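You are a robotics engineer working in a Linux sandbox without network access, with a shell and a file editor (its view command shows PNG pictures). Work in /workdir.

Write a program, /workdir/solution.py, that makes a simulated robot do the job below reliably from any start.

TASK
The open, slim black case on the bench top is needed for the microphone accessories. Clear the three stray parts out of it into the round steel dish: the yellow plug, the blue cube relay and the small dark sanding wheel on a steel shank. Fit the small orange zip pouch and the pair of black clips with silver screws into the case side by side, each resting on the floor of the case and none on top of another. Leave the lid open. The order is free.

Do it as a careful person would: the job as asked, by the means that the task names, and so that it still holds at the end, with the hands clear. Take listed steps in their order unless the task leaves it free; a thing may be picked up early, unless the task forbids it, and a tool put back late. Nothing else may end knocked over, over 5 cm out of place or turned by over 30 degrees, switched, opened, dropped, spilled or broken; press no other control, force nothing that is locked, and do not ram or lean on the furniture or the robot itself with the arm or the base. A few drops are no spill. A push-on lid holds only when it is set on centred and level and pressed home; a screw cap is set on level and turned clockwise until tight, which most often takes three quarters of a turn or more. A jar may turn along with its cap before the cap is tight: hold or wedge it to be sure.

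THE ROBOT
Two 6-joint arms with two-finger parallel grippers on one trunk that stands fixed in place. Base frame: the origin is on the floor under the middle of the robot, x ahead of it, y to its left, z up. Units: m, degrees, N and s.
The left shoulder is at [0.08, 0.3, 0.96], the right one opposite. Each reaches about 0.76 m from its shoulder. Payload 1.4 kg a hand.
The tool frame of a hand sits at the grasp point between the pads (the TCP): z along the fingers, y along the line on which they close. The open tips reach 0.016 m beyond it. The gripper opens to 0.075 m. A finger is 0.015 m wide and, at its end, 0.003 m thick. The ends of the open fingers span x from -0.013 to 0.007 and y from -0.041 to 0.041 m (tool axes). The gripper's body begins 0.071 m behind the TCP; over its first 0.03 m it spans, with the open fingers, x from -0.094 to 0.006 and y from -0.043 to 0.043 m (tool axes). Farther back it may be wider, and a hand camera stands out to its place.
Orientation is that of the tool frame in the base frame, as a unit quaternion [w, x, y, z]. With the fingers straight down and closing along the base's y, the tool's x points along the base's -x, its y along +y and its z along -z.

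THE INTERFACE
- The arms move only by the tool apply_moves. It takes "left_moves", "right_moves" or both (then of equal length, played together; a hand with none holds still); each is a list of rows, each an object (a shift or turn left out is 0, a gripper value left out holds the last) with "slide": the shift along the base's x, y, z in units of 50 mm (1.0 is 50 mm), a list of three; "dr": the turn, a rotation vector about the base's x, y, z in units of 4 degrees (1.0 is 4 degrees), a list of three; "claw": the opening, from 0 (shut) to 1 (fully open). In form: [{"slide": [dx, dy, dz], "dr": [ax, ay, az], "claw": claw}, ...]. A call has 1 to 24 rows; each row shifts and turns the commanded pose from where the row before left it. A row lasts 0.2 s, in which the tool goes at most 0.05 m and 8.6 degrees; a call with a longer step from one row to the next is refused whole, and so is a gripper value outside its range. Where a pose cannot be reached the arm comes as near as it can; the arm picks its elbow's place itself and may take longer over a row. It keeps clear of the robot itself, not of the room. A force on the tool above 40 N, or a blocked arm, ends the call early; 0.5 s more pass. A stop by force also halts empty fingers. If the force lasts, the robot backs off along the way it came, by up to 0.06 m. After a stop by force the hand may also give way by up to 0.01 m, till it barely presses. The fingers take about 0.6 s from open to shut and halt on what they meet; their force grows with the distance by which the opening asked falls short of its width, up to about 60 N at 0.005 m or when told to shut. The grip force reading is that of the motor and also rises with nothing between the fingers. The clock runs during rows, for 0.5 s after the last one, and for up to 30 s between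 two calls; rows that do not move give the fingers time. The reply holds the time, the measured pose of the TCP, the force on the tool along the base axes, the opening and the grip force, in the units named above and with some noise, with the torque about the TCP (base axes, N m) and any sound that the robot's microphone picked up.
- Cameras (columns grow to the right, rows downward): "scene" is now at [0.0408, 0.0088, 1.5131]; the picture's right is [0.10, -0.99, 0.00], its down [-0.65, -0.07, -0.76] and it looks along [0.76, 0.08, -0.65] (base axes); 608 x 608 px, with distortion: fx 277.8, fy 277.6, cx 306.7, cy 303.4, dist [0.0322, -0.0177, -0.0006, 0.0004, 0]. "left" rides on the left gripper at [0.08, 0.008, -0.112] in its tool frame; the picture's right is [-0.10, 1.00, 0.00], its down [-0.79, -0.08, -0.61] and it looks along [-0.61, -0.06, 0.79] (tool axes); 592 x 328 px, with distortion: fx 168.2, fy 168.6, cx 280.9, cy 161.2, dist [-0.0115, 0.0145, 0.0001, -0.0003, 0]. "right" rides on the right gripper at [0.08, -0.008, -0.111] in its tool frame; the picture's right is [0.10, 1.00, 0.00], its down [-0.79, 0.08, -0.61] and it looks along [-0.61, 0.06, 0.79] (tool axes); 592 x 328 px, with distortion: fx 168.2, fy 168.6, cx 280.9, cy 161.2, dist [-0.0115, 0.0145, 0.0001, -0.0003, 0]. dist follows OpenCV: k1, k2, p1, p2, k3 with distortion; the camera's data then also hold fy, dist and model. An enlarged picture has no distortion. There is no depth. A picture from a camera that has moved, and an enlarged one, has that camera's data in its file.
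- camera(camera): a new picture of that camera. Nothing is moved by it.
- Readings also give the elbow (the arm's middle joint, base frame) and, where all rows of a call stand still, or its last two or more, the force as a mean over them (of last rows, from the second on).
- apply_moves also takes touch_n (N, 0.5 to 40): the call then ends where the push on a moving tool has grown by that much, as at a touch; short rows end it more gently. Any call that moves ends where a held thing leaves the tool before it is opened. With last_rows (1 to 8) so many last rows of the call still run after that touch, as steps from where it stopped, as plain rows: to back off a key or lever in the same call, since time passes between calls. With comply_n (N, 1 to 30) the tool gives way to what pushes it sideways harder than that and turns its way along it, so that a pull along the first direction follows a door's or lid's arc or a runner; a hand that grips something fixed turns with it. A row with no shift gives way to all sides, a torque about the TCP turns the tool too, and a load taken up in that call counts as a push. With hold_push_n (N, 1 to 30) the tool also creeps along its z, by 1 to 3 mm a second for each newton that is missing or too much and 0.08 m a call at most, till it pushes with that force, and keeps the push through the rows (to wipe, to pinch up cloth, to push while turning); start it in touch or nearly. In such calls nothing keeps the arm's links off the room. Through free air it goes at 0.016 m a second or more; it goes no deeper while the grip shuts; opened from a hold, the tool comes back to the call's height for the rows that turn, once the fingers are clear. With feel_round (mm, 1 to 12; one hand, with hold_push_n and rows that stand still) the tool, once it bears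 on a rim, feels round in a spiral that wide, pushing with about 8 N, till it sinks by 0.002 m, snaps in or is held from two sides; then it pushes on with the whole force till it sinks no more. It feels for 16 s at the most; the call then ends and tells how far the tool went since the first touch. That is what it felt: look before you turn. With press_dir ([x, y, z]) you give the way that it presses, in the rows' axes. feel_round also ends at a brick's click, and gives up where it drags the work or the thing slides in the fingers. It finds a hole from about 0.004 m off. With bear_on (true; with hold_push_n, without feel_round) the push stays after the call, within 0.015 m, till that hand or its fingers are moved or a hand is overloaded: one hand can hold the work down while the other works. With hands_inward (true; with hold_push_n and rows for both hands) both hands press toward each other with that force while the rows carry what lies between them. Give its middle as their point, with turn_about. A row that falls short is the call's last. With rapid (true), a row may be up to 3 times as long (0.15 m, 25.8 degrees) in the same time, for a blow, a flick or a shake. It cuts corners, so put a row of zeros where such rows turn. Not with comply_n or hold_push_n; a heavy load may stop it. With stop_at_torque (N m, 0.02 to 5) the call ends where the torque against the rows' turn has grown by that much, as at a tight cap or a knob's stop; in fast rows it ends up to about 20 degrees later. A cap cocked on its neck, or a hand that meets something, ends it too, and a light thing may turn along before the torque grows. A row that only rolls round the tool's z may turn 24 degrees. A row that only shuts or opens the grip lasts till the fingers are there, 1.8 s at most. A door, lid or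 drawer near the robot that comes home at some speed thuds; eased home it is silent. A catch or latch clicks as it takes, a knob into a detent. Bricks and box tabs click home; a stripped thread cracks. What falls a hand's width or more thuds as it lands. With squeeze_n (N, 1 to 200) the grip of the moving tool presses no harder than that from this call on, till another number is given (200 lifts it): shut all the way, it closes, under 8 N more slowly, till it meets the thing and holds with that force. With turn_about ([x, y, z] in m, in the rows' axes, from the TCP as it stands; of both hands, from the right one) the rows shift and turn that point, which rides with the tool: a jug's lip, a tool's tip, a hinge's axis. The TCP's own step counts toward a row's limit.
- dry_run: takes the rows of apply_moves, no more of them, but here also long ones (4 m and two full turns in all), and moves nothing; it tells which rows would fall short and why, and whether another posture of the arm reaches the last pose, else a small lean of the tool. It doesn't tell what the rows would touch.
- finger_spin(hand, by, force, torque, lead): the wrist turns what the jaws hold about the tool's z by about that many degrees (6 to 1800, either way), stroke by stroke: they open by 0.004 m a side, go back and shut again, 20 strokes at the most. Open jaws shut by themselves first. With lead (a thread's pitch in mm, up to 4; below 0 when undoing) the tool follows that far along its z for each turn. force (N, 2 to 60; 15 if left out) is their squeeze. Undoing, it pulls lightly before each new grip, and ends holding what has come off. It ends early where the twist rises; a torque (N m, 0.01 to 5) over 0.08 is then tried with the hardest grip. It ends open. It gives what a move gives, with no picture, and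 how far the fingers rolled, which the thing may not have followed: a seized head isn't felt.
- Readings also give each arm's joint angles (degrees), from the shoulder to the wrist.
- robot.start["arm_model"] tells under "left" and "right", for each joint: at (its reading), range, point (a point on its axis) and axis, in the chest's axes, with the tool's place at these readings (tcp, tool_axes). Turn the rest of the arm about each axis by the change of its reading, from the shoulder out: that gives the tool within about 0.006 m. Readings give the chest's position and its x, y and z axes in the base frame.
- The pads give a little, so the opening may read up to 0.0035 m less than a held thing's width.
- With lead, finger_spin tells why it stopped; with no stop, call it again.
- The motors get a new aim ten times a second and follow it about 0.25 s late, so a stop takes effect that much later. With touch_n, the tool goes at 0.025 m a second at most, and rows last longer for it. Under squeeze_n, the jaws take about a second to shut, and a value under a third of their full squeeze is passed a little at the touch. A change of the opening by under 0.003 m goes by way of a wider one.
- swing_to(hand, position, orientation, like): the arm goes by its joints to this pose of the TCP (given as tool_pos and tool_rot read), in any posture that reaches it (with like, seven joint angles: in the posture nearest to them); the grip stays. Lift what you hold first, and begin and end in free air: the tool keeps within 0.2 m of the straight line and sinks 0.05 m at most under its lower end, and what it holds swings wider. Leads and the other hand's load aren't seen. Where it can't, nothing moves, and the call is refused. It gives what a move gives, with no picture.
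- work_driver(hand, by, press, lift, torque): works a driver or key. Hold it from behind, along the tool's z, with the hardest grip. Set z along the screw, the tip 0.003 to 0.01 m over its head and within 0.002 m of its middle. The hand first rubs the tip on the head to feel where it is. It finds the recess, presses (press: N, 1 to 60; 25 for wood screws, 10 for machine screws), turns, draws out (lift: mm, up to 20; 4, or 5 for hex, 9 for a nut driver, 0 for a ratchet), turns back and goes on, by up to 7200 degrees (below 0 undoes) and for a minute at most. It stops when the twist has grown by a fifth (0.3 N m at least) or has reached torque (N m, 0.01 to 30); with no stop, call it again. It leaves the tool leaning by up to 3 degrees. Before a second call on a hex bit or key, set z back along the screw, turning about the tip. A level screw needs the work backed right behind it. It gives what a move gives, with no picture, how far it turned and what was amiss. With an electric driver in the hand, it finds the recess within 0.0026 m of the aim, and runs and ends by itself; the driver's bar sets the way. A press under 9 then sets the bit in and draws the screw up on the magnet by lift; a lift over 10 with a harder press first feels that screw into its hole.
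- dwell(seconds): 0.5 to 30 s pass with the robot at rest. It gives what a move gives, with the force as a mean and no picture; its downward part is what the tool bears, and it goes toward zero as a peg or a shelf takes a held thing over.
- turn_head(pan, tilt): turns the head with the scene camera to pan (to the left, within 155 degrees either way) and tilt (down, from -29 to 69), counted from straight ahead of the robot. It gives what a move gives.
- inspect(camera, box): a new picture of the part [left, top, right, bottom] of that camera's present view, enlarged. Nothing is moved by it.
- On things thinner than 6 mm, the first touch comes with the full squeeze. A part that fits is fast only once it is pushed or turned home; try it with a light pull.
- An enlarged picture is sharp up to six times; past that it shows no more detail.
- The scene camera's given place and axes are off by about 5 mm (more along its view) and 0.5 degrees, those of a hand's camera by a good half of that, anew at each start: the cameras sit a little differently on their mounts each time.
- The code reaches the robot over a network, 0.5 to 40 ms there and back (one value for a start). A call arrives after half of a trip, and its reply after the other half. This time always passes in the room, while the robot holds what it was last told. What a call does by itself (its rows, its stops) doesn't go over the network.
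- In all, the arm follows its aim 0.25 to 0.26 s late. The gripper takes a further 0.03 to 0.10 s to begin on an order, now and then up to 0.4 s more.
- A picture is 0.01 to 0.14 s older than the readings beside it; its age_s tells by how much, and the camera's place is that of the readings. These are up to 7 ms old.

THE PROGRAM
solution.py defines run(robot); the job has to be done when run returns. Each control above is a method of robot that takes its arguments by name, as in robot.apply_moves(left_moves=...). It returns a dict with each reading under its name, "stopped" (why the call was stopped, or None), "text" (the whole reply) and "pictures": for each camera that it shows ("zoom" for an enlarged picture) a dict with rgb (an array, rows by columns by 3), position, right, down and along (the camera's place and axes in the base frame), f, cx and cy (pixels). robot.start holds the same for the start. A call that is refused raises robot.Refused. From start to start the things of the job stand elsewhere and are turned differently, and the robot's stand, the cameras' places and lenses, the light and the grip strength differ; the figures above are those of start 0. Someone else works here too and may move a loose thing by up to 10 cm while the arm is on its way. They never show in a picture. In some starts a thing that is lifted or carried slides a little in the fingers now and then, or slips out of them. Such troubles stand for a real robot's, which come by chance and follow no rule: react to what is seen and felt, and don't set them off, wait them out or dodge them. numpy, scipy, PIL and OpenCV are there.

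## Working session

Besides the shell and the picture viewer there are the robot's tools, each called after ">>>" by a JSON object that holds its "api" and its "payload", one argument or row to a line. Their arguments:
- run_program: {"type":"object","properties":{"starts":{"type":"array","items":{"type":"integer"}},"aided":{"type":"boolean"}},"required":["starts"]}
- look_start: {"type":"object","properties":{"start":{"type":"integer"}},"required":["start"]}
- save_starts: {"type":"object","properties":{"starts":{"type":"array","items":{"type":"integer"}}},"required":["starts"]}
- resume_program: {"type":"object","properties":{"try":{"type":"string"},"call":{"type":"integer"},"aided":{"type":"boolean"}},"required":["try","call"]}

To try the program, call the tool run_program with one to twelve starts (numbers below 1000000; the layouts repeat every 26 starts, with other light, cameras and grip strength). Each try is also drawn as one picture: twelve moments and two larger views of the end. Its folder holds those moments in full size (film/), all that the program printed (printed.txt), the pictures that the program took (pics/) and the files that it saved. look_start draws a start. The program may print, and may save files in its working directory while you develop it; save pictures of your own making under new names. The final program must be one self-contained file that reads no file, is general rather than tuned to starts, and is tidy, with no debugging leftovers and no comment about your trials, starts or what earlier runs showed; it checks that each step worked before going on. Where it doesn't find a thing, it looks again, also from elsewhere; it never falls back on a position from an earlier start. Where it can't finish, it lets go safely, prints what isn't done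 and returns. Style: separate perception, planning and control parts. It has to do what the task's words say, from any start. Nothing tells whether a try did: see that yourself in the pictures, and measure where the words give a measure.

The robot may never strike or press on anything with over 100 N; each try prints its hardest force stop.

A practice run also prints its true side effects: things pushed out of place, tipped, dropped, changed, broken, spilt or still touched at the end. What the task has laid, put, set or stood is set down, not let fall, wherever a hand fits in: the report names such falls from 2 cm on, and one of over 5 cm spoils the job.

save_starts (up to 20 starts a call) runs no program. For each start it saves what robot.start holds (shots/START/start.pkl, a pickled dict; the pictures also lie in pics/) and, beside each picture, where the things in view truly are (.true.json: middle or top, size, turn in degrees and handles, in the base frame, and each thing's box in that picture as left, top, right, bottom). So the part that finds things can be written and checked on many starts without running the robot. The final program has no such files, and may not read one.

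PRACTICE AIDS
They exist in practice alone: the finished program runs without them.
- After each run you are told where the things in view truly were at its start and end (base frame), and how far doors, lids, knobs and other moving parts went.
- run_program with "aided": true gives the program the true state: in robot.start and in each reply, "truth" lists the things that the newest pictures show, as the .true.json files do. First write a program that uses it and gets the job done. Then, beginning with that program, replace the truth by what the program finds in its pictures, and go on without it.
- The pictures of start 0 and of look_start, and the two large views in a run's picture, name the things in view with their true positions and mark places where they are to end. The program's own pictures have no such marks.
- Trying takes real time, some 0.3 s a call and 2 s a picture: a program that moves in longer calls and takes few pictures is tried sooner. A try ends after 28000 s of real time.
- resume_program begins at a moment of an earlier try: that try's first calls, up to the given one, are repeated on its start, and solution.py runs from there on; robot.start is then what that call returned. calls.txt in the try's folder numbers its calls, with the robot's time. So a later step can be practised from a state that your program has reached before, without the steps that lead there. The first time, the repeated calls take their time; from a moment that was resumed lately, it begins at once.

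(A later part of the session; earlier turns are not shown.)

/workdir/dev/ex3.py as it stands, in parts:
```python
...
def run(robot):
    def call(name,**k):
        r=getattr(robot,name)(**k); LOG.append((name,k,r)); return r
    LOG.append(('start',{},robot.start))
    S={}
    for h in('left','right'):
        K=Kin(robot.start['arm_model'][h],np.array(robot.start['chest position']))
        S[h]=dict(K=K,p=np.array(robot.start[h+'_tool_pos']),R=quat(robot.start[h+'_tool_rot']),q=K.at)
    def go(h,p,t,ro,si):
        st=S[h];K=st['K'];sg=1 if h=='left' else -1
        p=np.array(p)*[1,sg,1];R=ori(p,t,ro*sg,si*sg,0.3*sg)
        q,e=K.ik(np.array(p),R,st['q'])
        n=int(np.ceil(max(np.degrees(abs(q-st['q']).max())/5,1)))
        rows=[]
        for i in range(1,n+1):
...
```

View /workdir/v/a.png

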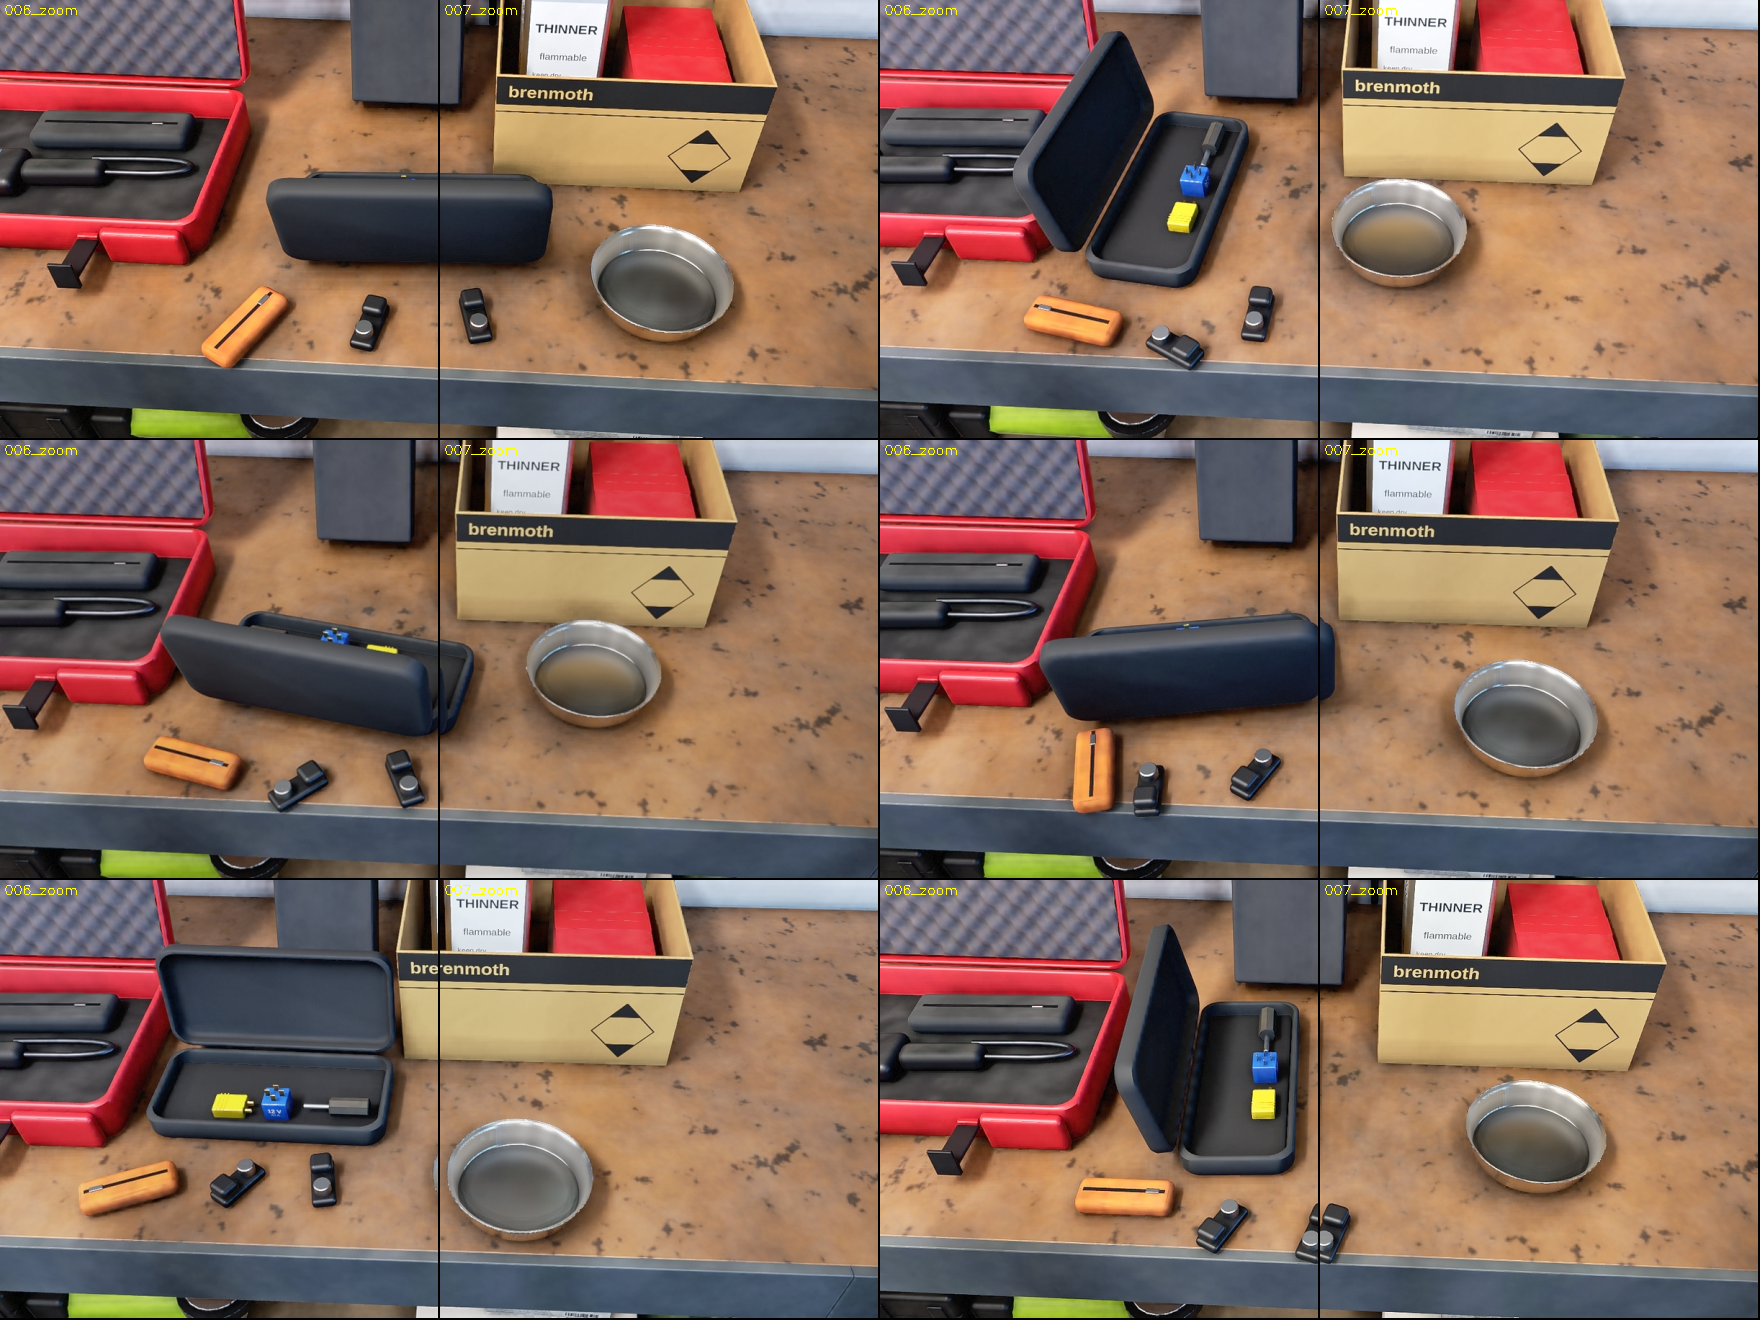

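```bash
cd /workdir; mkdir -p src; cat > src/10_base.py <<'E'
"""Clears three stray parts from a case into a dish and fits a pouch and two clips into it.

The parts of this file: geometry, the shapes of the things, perception, planning, control
and the job. All poses are 4 x 4 matrices in the bench frame, which is the base frame
raised to the bench top. Lengths are in metres.
"""
import itertools
from dataclasses import dataclass, field, replace
from functools import cached_property

import cv2
import numpy as np
from scipy.optimize import least_squares
from scipy.spatial import ConvexHull
from scipy.spatial.transform import Rotation

# ======================================================================================
# Geometry
# ======================================================================================

BENCH_ORIGIN = np.array([0.0, 0.0, 0.84])  # nominal; the calibration measures the rest
UP = np.array([0.0, 0.0, 1.0])
FINGERS_DOWN = np.diag([-1.0, 1.0, -1.0])


def turn(axis, degrees):
    """Rotation matrices about the axis "x", "y" or "z"."""
    angle = np.radians(degrees)
    k = "xyz".index(axis)
    i, j = (k + 1) % 3, (k + 2) % 3
    out = np.zeros(np.shape(angle) + (3, 3))
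    out[..., k, k] = 1.0
    out[..., i, i] = out[..., j, j] = np.cos(angle)
    out[..., j, i], out[..., i, j] = np.sin(angle), -np.sin(angle)
    return out


def make_pose(position=(0.0, 0.0, 0.0), rotation=np.eye(3)):
    batch = np.broadcast_shapes(np.shape(position)[:-1], np.shape(rotation)[:-2])
    out = np.zeros(batch + (4, 4))
    out[..., :3, :3], out[..., :3, 3], out[..., 3, 3] = rotation, position, 1.0
    return out


def inverse(pose):
    back = np.swapaxes(pose[..., :3, :3], -1, -2)
    return make_pose(-(back @ pose[..., :3, 3:])[..., 0], back)


def carry(pose, points):
    """Points (M, 3) given in each of the poses, in the outer frame."""
    return points @ np.swapaxes(pose[..., :3, :3], -1, -2) + pose[..., None, :3, 3]


def local(pose, points):
    """Points of the outer frame, in the frame of one pose."""
    return (points - pose[:3, 3]) @ pose[:3, :3]


def shifted(pose, shift):
    return make_pose(pose[..., :3, 3] + shift, pose[..., :3, :3])


def nudged(pose, step):
    """The pose shifted by step[:3] and turned about its own origin by step[3:]."""
    step = np.asarray(step, float)
    spin = Rotation.from_rotvec(step[..., 3:]).as_matrix()
    return make_pose(pose[..., :3, 3] + step[..., :3], spin @ pose[..., :3, :3])


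def step_between(start, end):
    spin = Rotation.from_matrix(end[:3, :3] @ start[:3, :3].T).as_rotvec()
    return np.concatenate([end[:3, 3] - start[:3, 3], spin])


def line_between(start, end, spacing=0.01):
    """Poses along the straight way from one pose to another, both included."""
    step = step_between(start, end)
    count = int(max(length(step[:3]), 0.15 * length(step[3:])) / spacing) + 2
    return nudged(start, np.linspace(0.0, 1.0, count)[:, None] * step)


def heading(pose):
    return np.degrees(np.arctan2(pose[..., 1, 0], pose[..., 0, 0]))


def length(vectors):
    return np.sqrt(np.einsum("...i,...i->...", vectors, vectors))


def combinations(*axes):
    return np.array(list(itertools.product(*axes)), float)


def box_distance(points, centre, half):
    """Signed distance of points from a box that lies along the axes."""
    x, y, z = (np.abs(points[..., k] - centre[k]) - half[k] for k in range(3))
    outside = np.sqrt(np.maximum(x, 0) ** 2 + np.maximum(y, 0) ** 2 + np.maximum(z, 0) ** 2)
    return outside + np.minimum(np.maximum(np.maximum(x, y), z), 0)


E
cat > src/20_shapes.py <<'E'
# ======================================================================================
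# The shapes of the things
# ======================================================================================

class Solid:
    """A convex piece of one material."""

    def __init__(self, material, corners):
        hull = ConvexHull(corners)
        self.material = material
        self.corners = np.asarray(corners, float)[hull.vertices]
        self.faces = np.unique(hull.equations.round(6), axis=0)

    def hit(self, eye, rays):
        """How far along each ray the solid begins; infinite where the ray misses it."""
        slope = rays @ self.faces[:, :3].T + 1e-12
        reach = -(self.faces[:, :3] @ eye + self.faces[:, 3]) / slope
        enter = np.where(slope < 0, reach, 0.0).max(axis=1)
        leave = np.where(slope > 0, reach, np.inf).min(axis=1)
        return np.where(enter < leave, enter, np.inf)


def block(size, centre=(0, 0, 0), corner=0.0, top=None, bottom=None):
    """Corners of a box with rounded upright edges and rounded top and bottom edges."""
    half, points = np.array(size) / 2, []
    for side, radius in ((1, top), (-1, bottom)):
        radius = corner if radius is None else radius
        for sx, sy, around, over in combinations((-1, 1), (-1, 1), np.radians([0, 30, 60, 90]),
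                                                 np.radians([0, 45, 90])):
            out = corner - radius * (1 - np.cos(over))
            points.append([sx * (half[0] - corner + out * np.cos(around)),
                           sy * (half[1] - corner + out * np.sin(around)),
                           side * (half[2] - radius * (1 - np.sin(over)))])
    return np.unique(np.round(points, 6), axis=0) + centre


def rod(axis, ends, radii, centre=(0, 0, 0), sides=16):
    """Corners of a round or many-sided rod along the axis 0, 1 or 2."""
    around = (np.arange(sides) + 0.5) * 2 * np.pi / sides
    rings = [np.stack([np.full(sides, end), r * np.cos(around), r * np.sin(around)], axis=1)
             for end, r in zip(ends, np.broadcast_to(radii, 2))]
    return np.roll(np.vstack(rings), axis, axis=1) + centre


@dataclass(frozen=True)
class Hold:
    """A way to take a thing: at this point, across this axis, where it is this wide."""
    point: tuple
    across: tuple
    width: float
    cost: float = 0.0


@dataclass(eq=False)
class Kind:
    name: str
    solids: list                                 # what the cameras are to find
    goal: str = ""                               # the support on which it has to end
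    holds: list = field(default_factory=list)
    extras: list = field(default_factory=list)   # small pieces that only take up room
    upsets: list = field(default_factory=list)   # how it may lie other than upright
    symmetry: int = 360                          # it looks alike after this turn

    @cached_property
    def corners(self):
        return np.vstack([solid.corners for solid in self.solids] + self.extras)

    @cached_property
    def boxes(self):
        """Centre and half size of a box around each piece."""
        pieces = [solid.corners for solid in self.solids] + self.extras
        return [((p.max(0) + p.min(0)) / 2, (p.max(0) - p.min(0)) / 2) for p in pieces]

    @cached_property
    def skin(self):
        """A few points on the surface, to tell what the thing would run into."""
        points = []
        for centre, half in self.boxes:
            along = np.linspace(-1, 1, int(half[0] / 0.012) + 2)
            points.append(centre + (half - 0.001) * combinations(along, (-1, 1), (-1, 1)))
        return np.vstack(points)

    def depth(self, rotation):
        """How far the lowest point lies under the origin at these rotations."""
        return -(rotation[..., 2, :] @ self.corners.T).min(axis=-1)


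X, Y, Z = (1, 0, 0), (0, 1, 0), (0, 0, 1)
PLUG = Kind(
    "yellow plug", [Solid("yellow", block((0.036, 0.026, 0.014), corner=0.002))], "dish",
    [Hold((0, 0, 0), Y, 0.026), Hold((0.004, 0, 0), X, 0.044, 0.5), Hold((0, 0, 0), Z, 0.014)],
    extras=[block((0.008, 0.018, 0.006), (0.022, 0, 0))], upsets=[turn("x", 90), turn("y", -90)])
RELAY = Kind(
    "blue relay", [Solid("blue", block((0.028, 0.028, 0.026), corner=0.002))], "dish",
    [Hold((0, 0, 0), X, 0.028), Hold((0, 0, 0), Y, 0.028)],
    extras=[block((0.02, 0.018, 0.009), (0, 0, 0.0175))], symmetry=90)
WHEEL = Kind(
    "sanding wheel", [Solid("grit", rod(0, (-0.0075, 0.0375), 0.0115, sides=8)),
                      Solid("steel", rod(0, (-0.0375, -0.0075), 0.003, sides=8))], "dish",
    [Hold((0.008, 0, 0), Y, 0.022), Hold((0.015, 0, 0), Y, 0.022)])
POUCH = Kind(
    "orange pouch", [Solid("orange", block((0.1, 0.04, 0.022), corner=0.009))], "case",
    [Hold((0, 0, 0), Y, 0.04), Hold((0, 0, 0), Z, 0.022)], upsets=[turn("x", 90)], symmetry=180)
CLIP = Kind(
    "black clip", [Solid("black", block((0.06, 0.026, 0.012), (0, 0, -0.007), 0.004)),
                   Solid("black", block((0.022, 0.023, 0.016), (-0.017, 0, 0.005), 0.004)),
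                   Solid("steel", rod(2, (-0.001, 0.012), 0.009, (0.016, 0, 0)))], "case",
    [Hold((0, 0, -0.006), Y, 0.026)], upsets=[turn("x", 90), turn("x", -90), turn("x", 180)])

CASE_SIZE = np.array([0.27, 0.125, 0.03])
CASE_WALL = 0.009
CASE_FLOOR = 0.014
LID = make_pose((0, CASE_SIZE[1] / 2, CASE_SIZE[2]), turn("x", -100)) @ make_pose(
    (0, CASE_SIZE[1] / 2, 0.017))
CASE = Kind("black case", [
    Solid("black", block(CASE_SIZE, (0, 0, CASE_SIZE[2] / 2), 0.024, 0.002, 0.008)),
    Solid("black", carry(LID, block(CASE_SIZE, corner=0.024, top=0.008, bottom=0.002)))])

DISH_RIM, DISH_FOOT, DISH_HEIGHT, DISH_FLOOR = 0.074, 0.062, 0.042, 0.004
DISH = Kind("steel dish", [
    Solid("sheet", rod(2, (DISH_HEIGHT - 0.001, DISH_HEIGHT), DISH_RIM, sides=40))], symmetry=1)

WANTED = {PLUG: 1, RELAY: 1, WHEEL: 1, POUCH: 1, CLIP: 2}
LEVEL = {"bench": 0.0, "case": CASE_FLOOR, "dish": DISH_FLOOR}


@dataclass(eq=False)
class Thing:
    kind: Kind
    pose: np.ndarray
    support: str = "bench"
    score: float = 0.0

    @property
    def position(self):
        return self.pose[:3, 3]


E
cat > src/30_view.py <<'E'
# ======================================================================================
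# Perception: pictures
# ======================================================================================

def disk(radius):
    return cv2.getStructuringElement(cv2.MORPH_ELLIPSE, (2 * radius + 1, 2 * radius + 1))


def grown(mask, radius):
    """The mask widened by so many pixels, or narrowed if the radius is below zero."""
    change = cv2.dilate if radius >= 0 else cv2.erode
    return change(mask.astype(np.uint8), disk(abs(radius))) > 0


def blurred(image, sigma):
    return cv2.GaussianBlur(image.astype(np.float32), (0, 0), sigma)


def masked_blur(image, mask, sigma):
    return blurred(image * mask, sigma) / (blurred(mask, sigma) + 1e-4)


def ramp(value, no, yes):
    """0 at `no`, 1 at `yes`, even in between."""
    return np.clip((value - no) / (yes - no), 0.0, 1.0)


class View:
    """A picture with its camera's lens and pose."""

    def __init__(self, picture):
        axes = np.array([picture["right"], picture["down"], picture["along"]]).T
        self.rgb = np.asarray(picture["rgb"])
        self.pose = make_pose(np.array(picture["position"]) - BENCH_ORIGIN,
                              Rotation.from_matrix(axes).as_matrix())
        self.focal = np.array([picture["f"], picture.get("fy", picture["f"])])
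        self.centre = np.array([picture["cx"], picture["cy"]])
        self.distortion = np.array(picture.get("dist", np.zeros(5)), float)

    def join(self, other):
        """Widens this enlarged picture to the right by an overlapping one."""
        scale = self.focal[0] / other.focal[0]
        corner = self.centre - scale * other.centre
        height, width = self.size
        size = (int(corner[0] + scale * other.size[1]) - 1, height)
        whole = cv2.warpAffine(other.rgb, np.column_stack([scale * np.eye(2), corner]), size,
                               flags=cv2.INTER_CUBIC, borderMode=cv2.BORDER_REPLICATE)
        seam = min(int((corner[0] + width) / 2), width)
        whole[:, :seam] = self.rgb[:, :seam]
        self.rgb = whole

    @property
    def size(self):
        return self.rgb.shape[:2]

    @property
    def eye(self):
        return self.pose[:3, 3]

    def project(self, points, pose=None):
        seen = local(self.pose if pose is None else pose, points)
        depth = np.maximum(seen[..., 2], 1e-3)
        x, y = np.clip(seen[..., 0] / depth, -20, 20), np.clip(seen[..., 1] / depth, -20, 20)
        k1, k2, p1, p2 = self.distortion[:4]
        r = np.minimum(x * x + y * y, 5.0)
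        gain = 1 + r * (k1 + r * k2)
        bent = np.stack([x * gain + 2 * p1 * x * y + p2 * (r + 2 * x * x),
                         y * gain + 2 * p2 * x * y + p1 * (r + 2 * y * y)], axis=-1)
        return bent * self.focal + self.centre

    def lens_rays(self, pixels):
        """The rays of these pixels in the camera's frame, with a depth of one."""
        matrix = np.array([[self.focal[0], 0, self.centre[0]],
                           [0, self.focal[1], self.centre[1]], [0, 0, 1]])
        flat = cv2.undistortPoints(np.array(pixels, float).reshape(-1, 1, 2), matrix,
                                   self.distortion).reshape(np.shape(pixels))
        return np.concatenate([flat, np.ones_like(flat[..., :1])], axis=-1)

    @cached_property
    def all_rays(self):
        height, width = self.size
        return self.lens_rays(np.dstack(np.meshgrid(np.arange(width), np.arange(height))))

    def on_level(self, lens_rays, level=0.0, pose=None):
        """Where these rays meet the level plane at that height."""
        pose = self.pose if pose is None else pose
        rays = lens_rays @ pose[:3, :3].T
        return pose[:3, 3] + rays * (level - pose[2, 3]) / np.minimum(rays[..., 2:], -1e-3)

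    def cover(self, *corner_sets):
        """The pixels that these convex pieces cover."""
        mask = np.zeros(self.size, np.uint8)
        for corners in corner_sets:
            ahead = corners[local(self.pose, corners)[:, 2] > 0.01]
            if len(ahead) > 2:
                outline = cv2.convexHull(self.project(ahead).round().astype(np.int32))
                cv2.fillConvexPoly(mask, outline, 1)
        return mask > 0

    def cover_of(self, *things):
        return self.cover(*[carry(t.pose, t.kind.corners) for t in things if t.kind is not CASE],
                          *[carry(t.pose, solid.corners) for t in things if t.kind is CASE
                            for solid in CASE.solids])

    def sample(self, image, points):
        """The image's values where these points (rows, columns, 3) show; 0 outside it."""
        pixels = self.project(points).astype(np.float32)
        return cv2.remap(image.astype(np.float32), pixels, None, cv2.INTER_LINEAR)

    @cached_property
    def colour(self):
        """Logarithms of red over green, of green over blue and of the brightness."""
        red, green, blue = np.moveaxis(np.log(blurred(self.rgb, 0.8) + 10.0), -1, 0)
        return red - green, green - blue, (red + green) / 2

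    @cached_property
    def edges(self):
        """Edges as vectors of twice their angle, of a length that saturates at one."""
        image = np.sqrt(blurred(self.rgb, 0.8) + 4.0)
        dx = cv2.Sobel(image, cv2.CV_32F, 1, 0, scale=0.125)
        dy = cv2.Sobel(image, cv2.CV_32F, 0, 1, scale=0.125)
        a, b = (dx * dx - dy * dy).mean(axis=2), (2 * dx * dy).mean(axis=2)
        power = np.hypot(a, b) + 1e-9
        strength = np.sqrt(power)
        return np.dstack([a, b]) * (strength / (strength + 0.2) / power)[..., None]


E
cat > dev/common.py <<'E'
import glob,pickle,sys,time,os
_src=''.join(open(f).read() for f in sorted(glob.glob('/workdir/src/*.py')))
open('/workdir/dev/_all.py','w').write(_src)
exec(compile(_src,'/workdir/dev/_all.py','exec'))
np.set_printoptions(suppress=True,linewidth=220,precision=2)
NAMES={'flap wheel':WHEEL,'steel parts dish':DISH,'relay':RELAY,'power connector':PLUG,'zip pouch':POUCH,'microphone case':CASE,'microphone clip':CLIP}
def truth_things(tr):
    o=[]
    for t in tr:
        k=NAMES.get(t['name'])
        if k is None or 'centre' not in t or t['centre'][2]<0.8 or (k is POUCH and t['size'][0]>0.15): continue
        p=np.array(t['centre'])-BENCH_ORIGIN
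        if k in(CASE,DISH): p[2]=0
        o.append(Thing(k,make_pose(p,turn('z',t['yaw']))))
    return o
def load5(s):
    L=pickle.load(open(f'/workdir/runs/005_start{s}/log.pkl','rb'))
    Zs=[r for n,k,r in L if n=='inspect' and k['camera']=='scene']
    v=View(Zs[0]['pictures']['zoom']);v.join(View(Zs[1]['pictures']['zoom']))
    tr=[r for n,k,r in L if n=='camera'][0]['truth']
    return L,v,truth_things(tr)
S5=[3,5,10,11,12,13,15,20,21,22,24,25]
def show(v,things,scale=1,g=.55,box=None):
    x0,y0,x1,y1=box or (0,0,v.size[1],v.size[0])
    M=np.array([[scale,0,-x0*scale],[0,scale,-y0*scale]],float)
    im=cv2.warpAffine((255*(v.rgb[...,::-1]/255.)**g).astype(np.uint8),M,(int((x1-x0)*scale),int((y1-y0)*scale)),flags=cv2.INTER_CUBIC)
    for t in things:
        for c in [s.corners for s in t.kind.solids]+t.kind.extras:
            h=cv2.convexHull(((v.project(carry(t.pose,c))-[x0,y0])*scale*16).astype(np.int32));cv2.polylines(im,[h],True,(0,255,0),1,cv2.LINE_AA,4)
    return im
def grid(ims,cols):
    h=max(i.shape[0] for i in ims);w=max(i.shape[1] for i in ims)
    ims=[np.pad(i,((0,h-i.shape[0]),(0,w-i.shape[1]),(0,0))) for i in ims];ims+=[ims[0]*0]*(-len(ims)%cols)
    return np.vstack([np.hstack(ims[i:i+cols]) for i in range(0,len(ims),cols)])
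E
cat > dev/fitcam.py <<'E'
from common import *
from scipy.optimize import minimize
def contour(v,t,sp=3):
    P=[];N=[];eye=local(t.pose,v.eye)
    for s in t.kind.solids:
        uv=v.project(carry(t.pose,s.corners));h=cv2.convexHull(uv.astype('f'),returnPoints=False)[:,0];h=np.r_[h,h[0]]
        d=np.diff(uv[h],axis=0);l=length(d)+1e-9;c=np.r_[0,np.cumsum(l)];a=np.arange(sp/2,c[-1],sp);i=np.searchsorted(c,a)-1
        p=s.corners[h[i]]+(s.corners[h[i+1]]-s.corners[h[i]])*((a-c[i])/l[i])[:,None];ok=np.ones(len(p),bool)
        for o in t.kind.solids:
            if o is not s: ok&=o.hit(eye,p-eye)>0.9995
        an=2*np.arctan2(d[i,0],-d[i,1]);P.append(p[ok]);N.append(np.c_[np.cos(an),np.sin(an)][ok])
    return carry(t.pose,np.vstack(P)),np.vstack(N)
def escore(v,E,P,N,pose=None,W=1):
    return ((cv2.remap(E,v.project(P,pose).astype('f')[None],None,cv2.INTER_CUBIC)[0]*N).sum(1)*W).mean()
def fitcam(v,T,first=True):
    C=[contour(v,t,8 if t.kind in(CASE,DISH) else 3) for t in T];P=np.vstack([c[0] for c in C]);N=np.vstack([c[1] for c in C])
    if first:
        E=blurred(v.edges,2);g=combinations(np.arange(-.04,.04,.002),np.arange(-.04,.04,.002),np.arange(-.02,.021,.01))
        v.pose=shifted(v.pose,g[np.argmax([escore(v,E,P,N,shifted(v.pose,x)) for x in g])])
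    piv=make_pose((.58,.1,.01));f=lambda x:nudged(piv,x*[.001,.001,.001,.005,.005,.005])@inverse(piv)@v.pose
    for sg in (2,.7):
        E=blurred(v.edges,sg);o=minimize(lambda x:-escore(v,E,P,N,f(x))+1e-4*(x[3:]@x[3:]),np.zeros(6),method='Powell',options=dict(xtol=.02,ftol=1e-5));v.pose=f(o.x)
    return -o.fun
if __name__=='__main__':
    out={}
    for s in S5:
        L,v,T=load5(s);p0=v.pose.copy();sc=fitcam(v,T);d=step_between(p0,v.pose);print(s,round(sc,3),d[:3]*1e3,np.degrees(d[3:]));out[s]=v.pose
    pickle.dump(out,open('dev/truecam.pkl','wb'))
    ims=[]
    for s in (22,13,15):
        L,v,T=load5(s);v.pose=out[s];ims.append(show(v,T,2,box=(90,190,990,520)) if s!=13 else show(v,T,2,box=(90,30,990,430)))
    cv2.imwrite('v/a.png',np.vstack(ims))
E
time python3 dev/fitcam.py
```

```text
3 0.648 [-8.47 -1.3  -2.52] [ 0.16 -0.25 -0.14]
5 0.627 [10.88 -3.16  6.11] [-0.78  1.19 -0.06]
10 0.605 [1.51 0.96 6.  ] [-0.61  0.76 -0.24]
11 0.658 [-11.38   0.53  -4.75] [ 0.52 -0.61 -0.34]
12 0.641 [-9.28 -2.37 -1.27] [-0.37 -0.45  0.25]
13 0.659 [ 6.54 -3.25 -4.5 ] [0.26 0.71 0.11]
15 0.539 [ 5.67 -3.14 -3.97] [-0.06  0.5  -0.08]
20 0.566 [14.9  -1.89  3.81] [-0.02  1.28 -0.3 ]
21 0.673 [  4.12  -2.45 -12.08] [-0.   -0.37  0.01]
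22 0.649 [ -0.34   2.57 -12.97] [ 0.12 -0.26 -0.62]
24 0.668 [  4.6   0.4 -11.1] [-0.06 -0.07 -0.25]
25 0.626 [-3.67  1.42  0.97] [-0.15  0.11  0.01]
real	0m9.364s
user	0m9.396s
sys	0m0.206s
```

View /workdir/v/a.png

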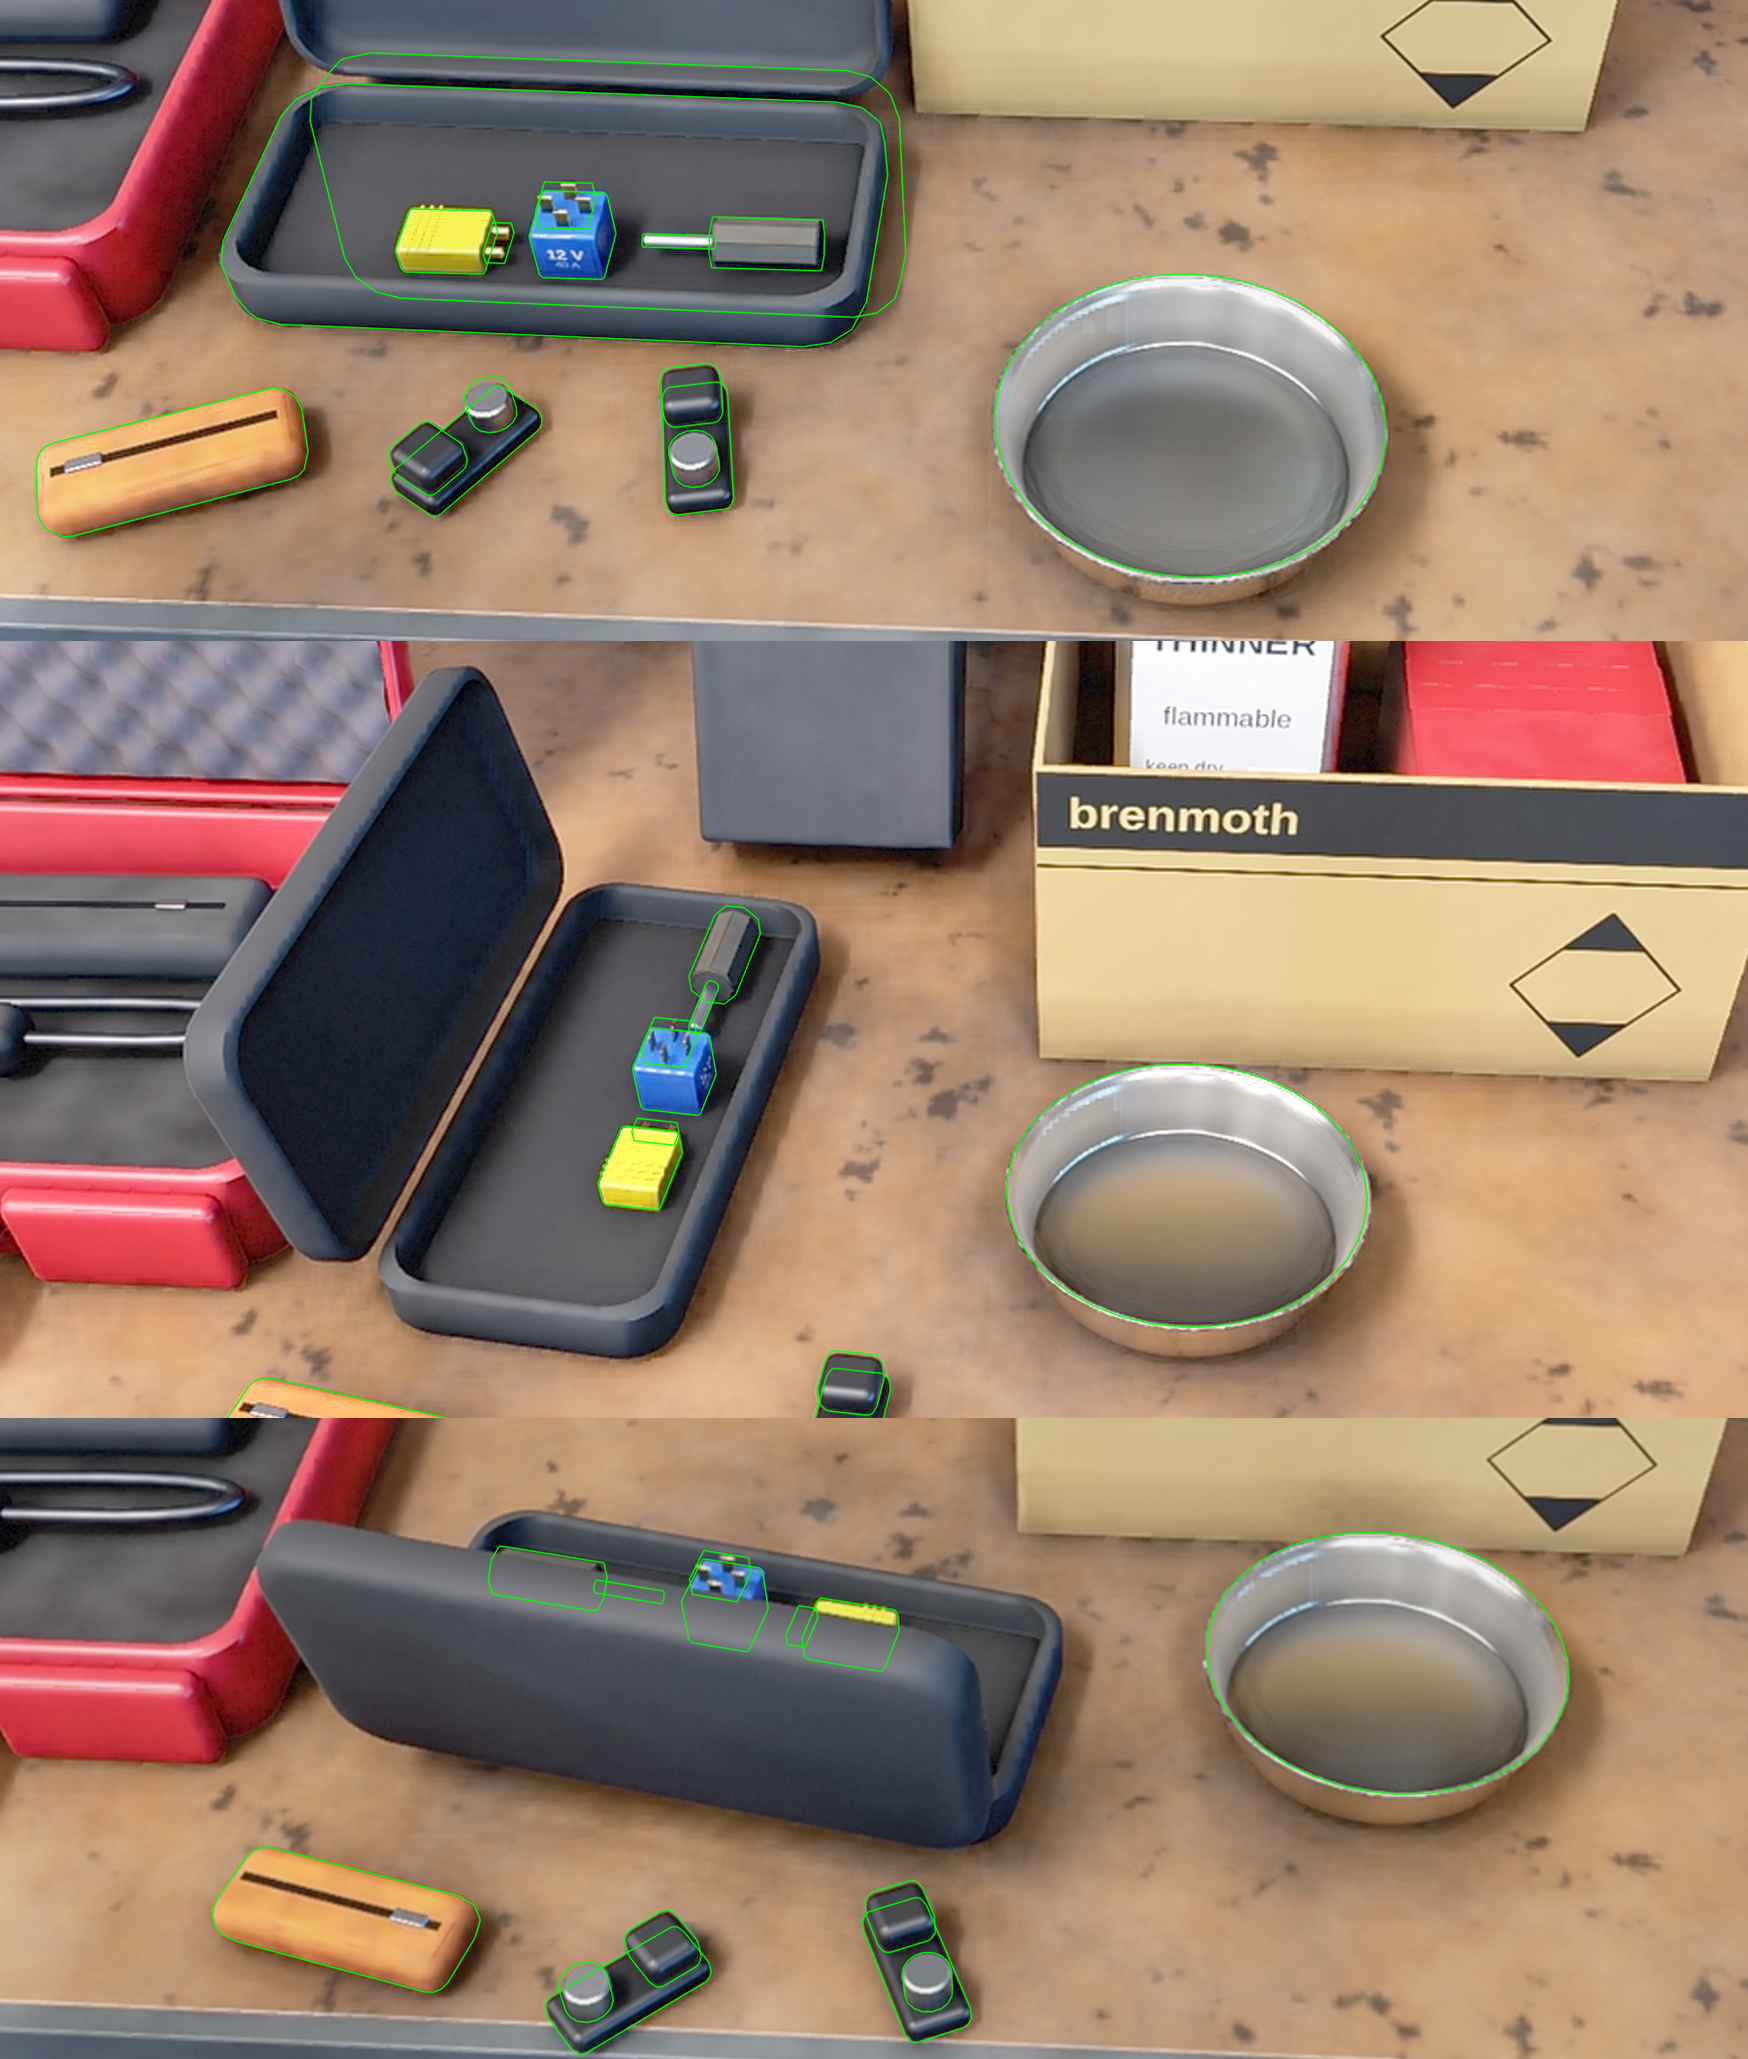

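```bash
cd /workdir; sed -i 's|    (0, CASE_SIZE\[1\] / 2, 0.017))|    (0, -CASE_SIZE[1] / 2, 0.017))|' src/20_shapes.py; sed -i "s|tr=\[r for n,k,r in L if n=='camera'\]\[0\]\['truth'\]|tr=L[0][2]['truth']|" dev/common.py
cat > dev/fitshape.py <<'E'
from fitcam import *
D=[]
cams=pickle.load(open('dev/truecam.pkl','rb'))
for s in S5:
    L,v,T=load5(s);v.pose=cams[s]
    if s in(5,10,15,20): T=[t for t in T if t.kind not in(PLUG,RELAY,WHEEL)]
    D.append((s,v,T,blurred(v.edges,1.0)))
def mk_case(p):
    L=make_pose((0,.0625,.03),turn('x',-100))@make_pose((0,-.0625+p[0],p[1]))
    return [Solid('black',block((p[7],p[8],p[9]),(0,0,p[9]/2),p[2],p[3],p[4])),Solid('black',carry(L,block((p[7],p[8],p[5]),corner=p[2],top=p[6],bottom=p[3])))]
def mk_clip(p): return [Solid("black", block((p[0],p[1],p[2]), (0, 0, -.013+p[2]/2), p[3])),Solid("black", block((p[4], p[5], 0.016), (p[6], 0, p[7]-.008), p[3])),Solid("steel", rod(2, (-0.001, p[8]), p[9], (p[10], 0, 0)))]
P={CASE:(mk_case,[0,17,24,2,8,30,8,270,125,30]),CLIP:(mk_clip,[60,26,12,4,22,23,-17,13,12,9,16]),
 DISH:(lambda p:[Solid('sheet',rod(2,(p[0]-.0005,p[0]),p[1],sides=40))],[42,74]),
 WHEEL:(lambda p:[Solid("grit", rod(0, (p[0], p[1]), p[2], sides=12)),Solid("steel", rod(0, (p[3], p[0]), p[4], sides=8))],[-7.5,37.5,11.5,-37.5,3]),
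 POUCH:(lambda p:[Solid('orange',block(p[:3],corner=p[3]))],[100,40,22,9])}
for it in range(2):
    for s,v,T,E in D: fitcam(v,T,False);cams[s]=v.pose
    for k,(mk,p) in P.items():
        p=np.array(p,float)
        def f(p):
            k.solids=mk(p/1e3);return np.mean([escore(v,E,*contour(v,t,4 if k is CASE else 1.5)) for s,v,T,E in D for t in T if t.kind is k])
        b=f(p)
        for st in(2,2,1,1,.5):
            for i in range(len(p)):
                for sg in(-1,1):
                    q=p.copy();q[i]+=sg*st;c=f(q)
                    if c>b+3e-4:b,p=c,q
        f(p);P[k]=(mk,p);print(k.name,p,round(b,3))
pickle.dump(cams,open('dev/truecam.pkl','wb'))
for z in (0,.002,.004,.006,.008,.010,.012):
    print(z,np.array([np.mean([escore(v,E,*contour(v,Thing(Kind('',[Solid('',rod(2,(z-.0002,z),r,sides=40))]),t.pose))) for s,v,T,E in D for t in T if t.kind is DISH]) for r in np.arange(.056,.068,.001)]))
st={}
for s,v,T,E in D:
    C=np.dstack(v.colour)
    for t in T:
        for so in t.kind.solids: st.setdefault((t.kind.name,so.material),[]).append(np.percentile(C[grown(v.cover(carry(t.pose,so.corners)),-1)],[15,50,85],axis=0).T)
    st.setdefault('bench',[]).append(np.percentile(C[v.cover(block((.1,.7,0),(.52,0,0)))&~v.cover_of(*T)],[3,50,97],axis=0).T)
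    st.setdefault('card',[]).append(np.percentile(C[v.cover(block((0,.1,.05),(.77,-.07,.08)))],[15,50,85],axis=0).T)
    st.setdefault('edge',[]).append(np.percentile(C[v.cover(block((0,.6,.02),(.45,0,-.015)))],[15,50,85],axis=0).T)
    st.setdefault('red',[]).append(np.percentile(C[C[...,0]>.9],[15,50,85],axis=0).T)
for k,a in st.items(): a=np.array(a);print(k,*[f'{n} {a[:,i].mean(0)}+-{a[:,i,1].std():.2f}' for i,n in enumerate(('rg','gb','l'))])
E
time python3 dev/fitshape.py
```

```text
black case [  0.5  15.   22.5   4.    7.5  27.5  14.5 270.  125.5  30.5] 0.65
black clip [ 61.   26.5  13.5   5.5  22.   23.5 -17.   12.5   9.5   9.   15. ] 0.655
steel dish [41.5 75. ] 0.693
sanding wheel [ -5.5  36.5  10.5 -36.5   2.5] 0.555
orange pouch [100.   39.   22.    8.5] 0.663
black case [ -0.5  15.   22.    5.    6.5  27.5  16.5 270.  125.5  30. ] 0.682
black clip [ 60.5  26.5  13.5   5.5  22.5  23.5 -17.   12.5   9.5   9.   15. ] 0.659
steel dish [42. 75.] 0.721
sanding wheel [ -6.5  36.5  10.  -36.5   2.5] 0.565
orange pouch [100.   39.5  20.5   8.5] 0.677
0 [0.37 0.34 0.32 0.29 0.27 0.26 0.26 0.28 0.3  0.32 0.32 0.32 0.32]
0.002 [0.34 0.33 0.31 0.28 0.28 0.29 0.32 0.35 0.37 0.36 0.35 0.33 0.32]
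0.004 [0.27 0.29 0.32 0.33 0.33 0.34 0.37 0.38 0.39 0.38 0.37 0.37 0.39]
0.006 [0.23 0.26 0.32 0.38 0.41 0.4  0.37 0.37 0.39 0.42 0.45 0.48 0.48]
0.008 [0.24 0.28 0.33 0.37 0.41 0.42 0.4  0.39 0.43 0.5  0.55 0.54 0.51]
0.01 [0.28 0.3  0.32 0.33 0.34 0.39 0.46 0.54 0.57 0.55 0.54 0.53 0.5 ]
0.012 [0.33 0.3  0.28 0.29 0.34 0.43 0.53 0.62 0.65 0.59 0.51 0.47 0.43]
('sanding wheel', 'grit') rg [-0.1  -0.02  0.05]+-0.02 gb [-0.1   0.01  0.1 ]+-0.03 l [3.82 4.34 4.64]+-0.13
('sanding wheel', 'steel') rg [-0.06 -0.03 -0.01]+-0.02 gb [-0.09 -0.05 -0.03]+-0.04 l [4.51 4.96 5.15]+-0.46
('steel dish', 'sheet') rg [-0.02  0.03  0.08]+-0.04 gb [0.01 0.06 0.14]+-0.04 l [4.09 4.49 4.96]+-0.10
('blue relay', 'blue') rg [-1.1  -0.86 -0.42]+-0.06 gb [-1.17 -0.79 -0.49]+-0.06 l [3.23 3.93 4.43]+-0.08
('yellow plug', 'yellow') rg [0.   0.01 0.12]+-0.02 gb [1.15 1.59 1.85]+-0.07 l [4.95 5.52 5.55]+-0.03
('orange pouch', 'orange') rg [0.44 0.52 0.72]+-0.06 gb [0.58 0.75 0.87]+-0.04 l [4.56 5.23 5.32]+-0.06
('black clip', 'black') rg [-0.13 -0.02  0.06]+-0.02 gb [-0.23 -0.05 -0.02]+-0.03 l [3.02 3.71 4.33]+-0.12
('black clip', 'steel') rg [-0.05 -0.01  0.1 ]+-0.02 gb [-0.1  -0.04  0.01]+-0.02 l [3.72 4.62 4.76]+-0.14
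('black case', 'black') rg [-0.17 -0.08 -0.02]+-0.05 gb [-0.26 -0.16 -0.05]+-0.09 l [3.11 3.53 4.16]+-0.40
bench rg [0.3  0.35 0.44]+-0.03 gb [0.28 0.38 0.49]+-0.03 l [4.15 4.94 5.11]+-0.05
card rg [0.17 0.18 0.19]+-0.04 gb [0.47 0.49 0.5 ]+-0.04 l [5.21 5.23 5.25]+-0.06
edge rg [-0.24 -0.21 -0.18]+-0.04 gb [-0.25 -0.24 -0.2 ]+-0.04 l [3.94 4.02 4.08]+-0.08
red rg [1.35 1.69 1.93]+-0.06 gb [-0.29 -0.18 -0.08]+-0.03 l [3.78 4.49 4.71]+-0.05
real	0m10.898s
user	0m10.839s
sys	0m0.304s
```

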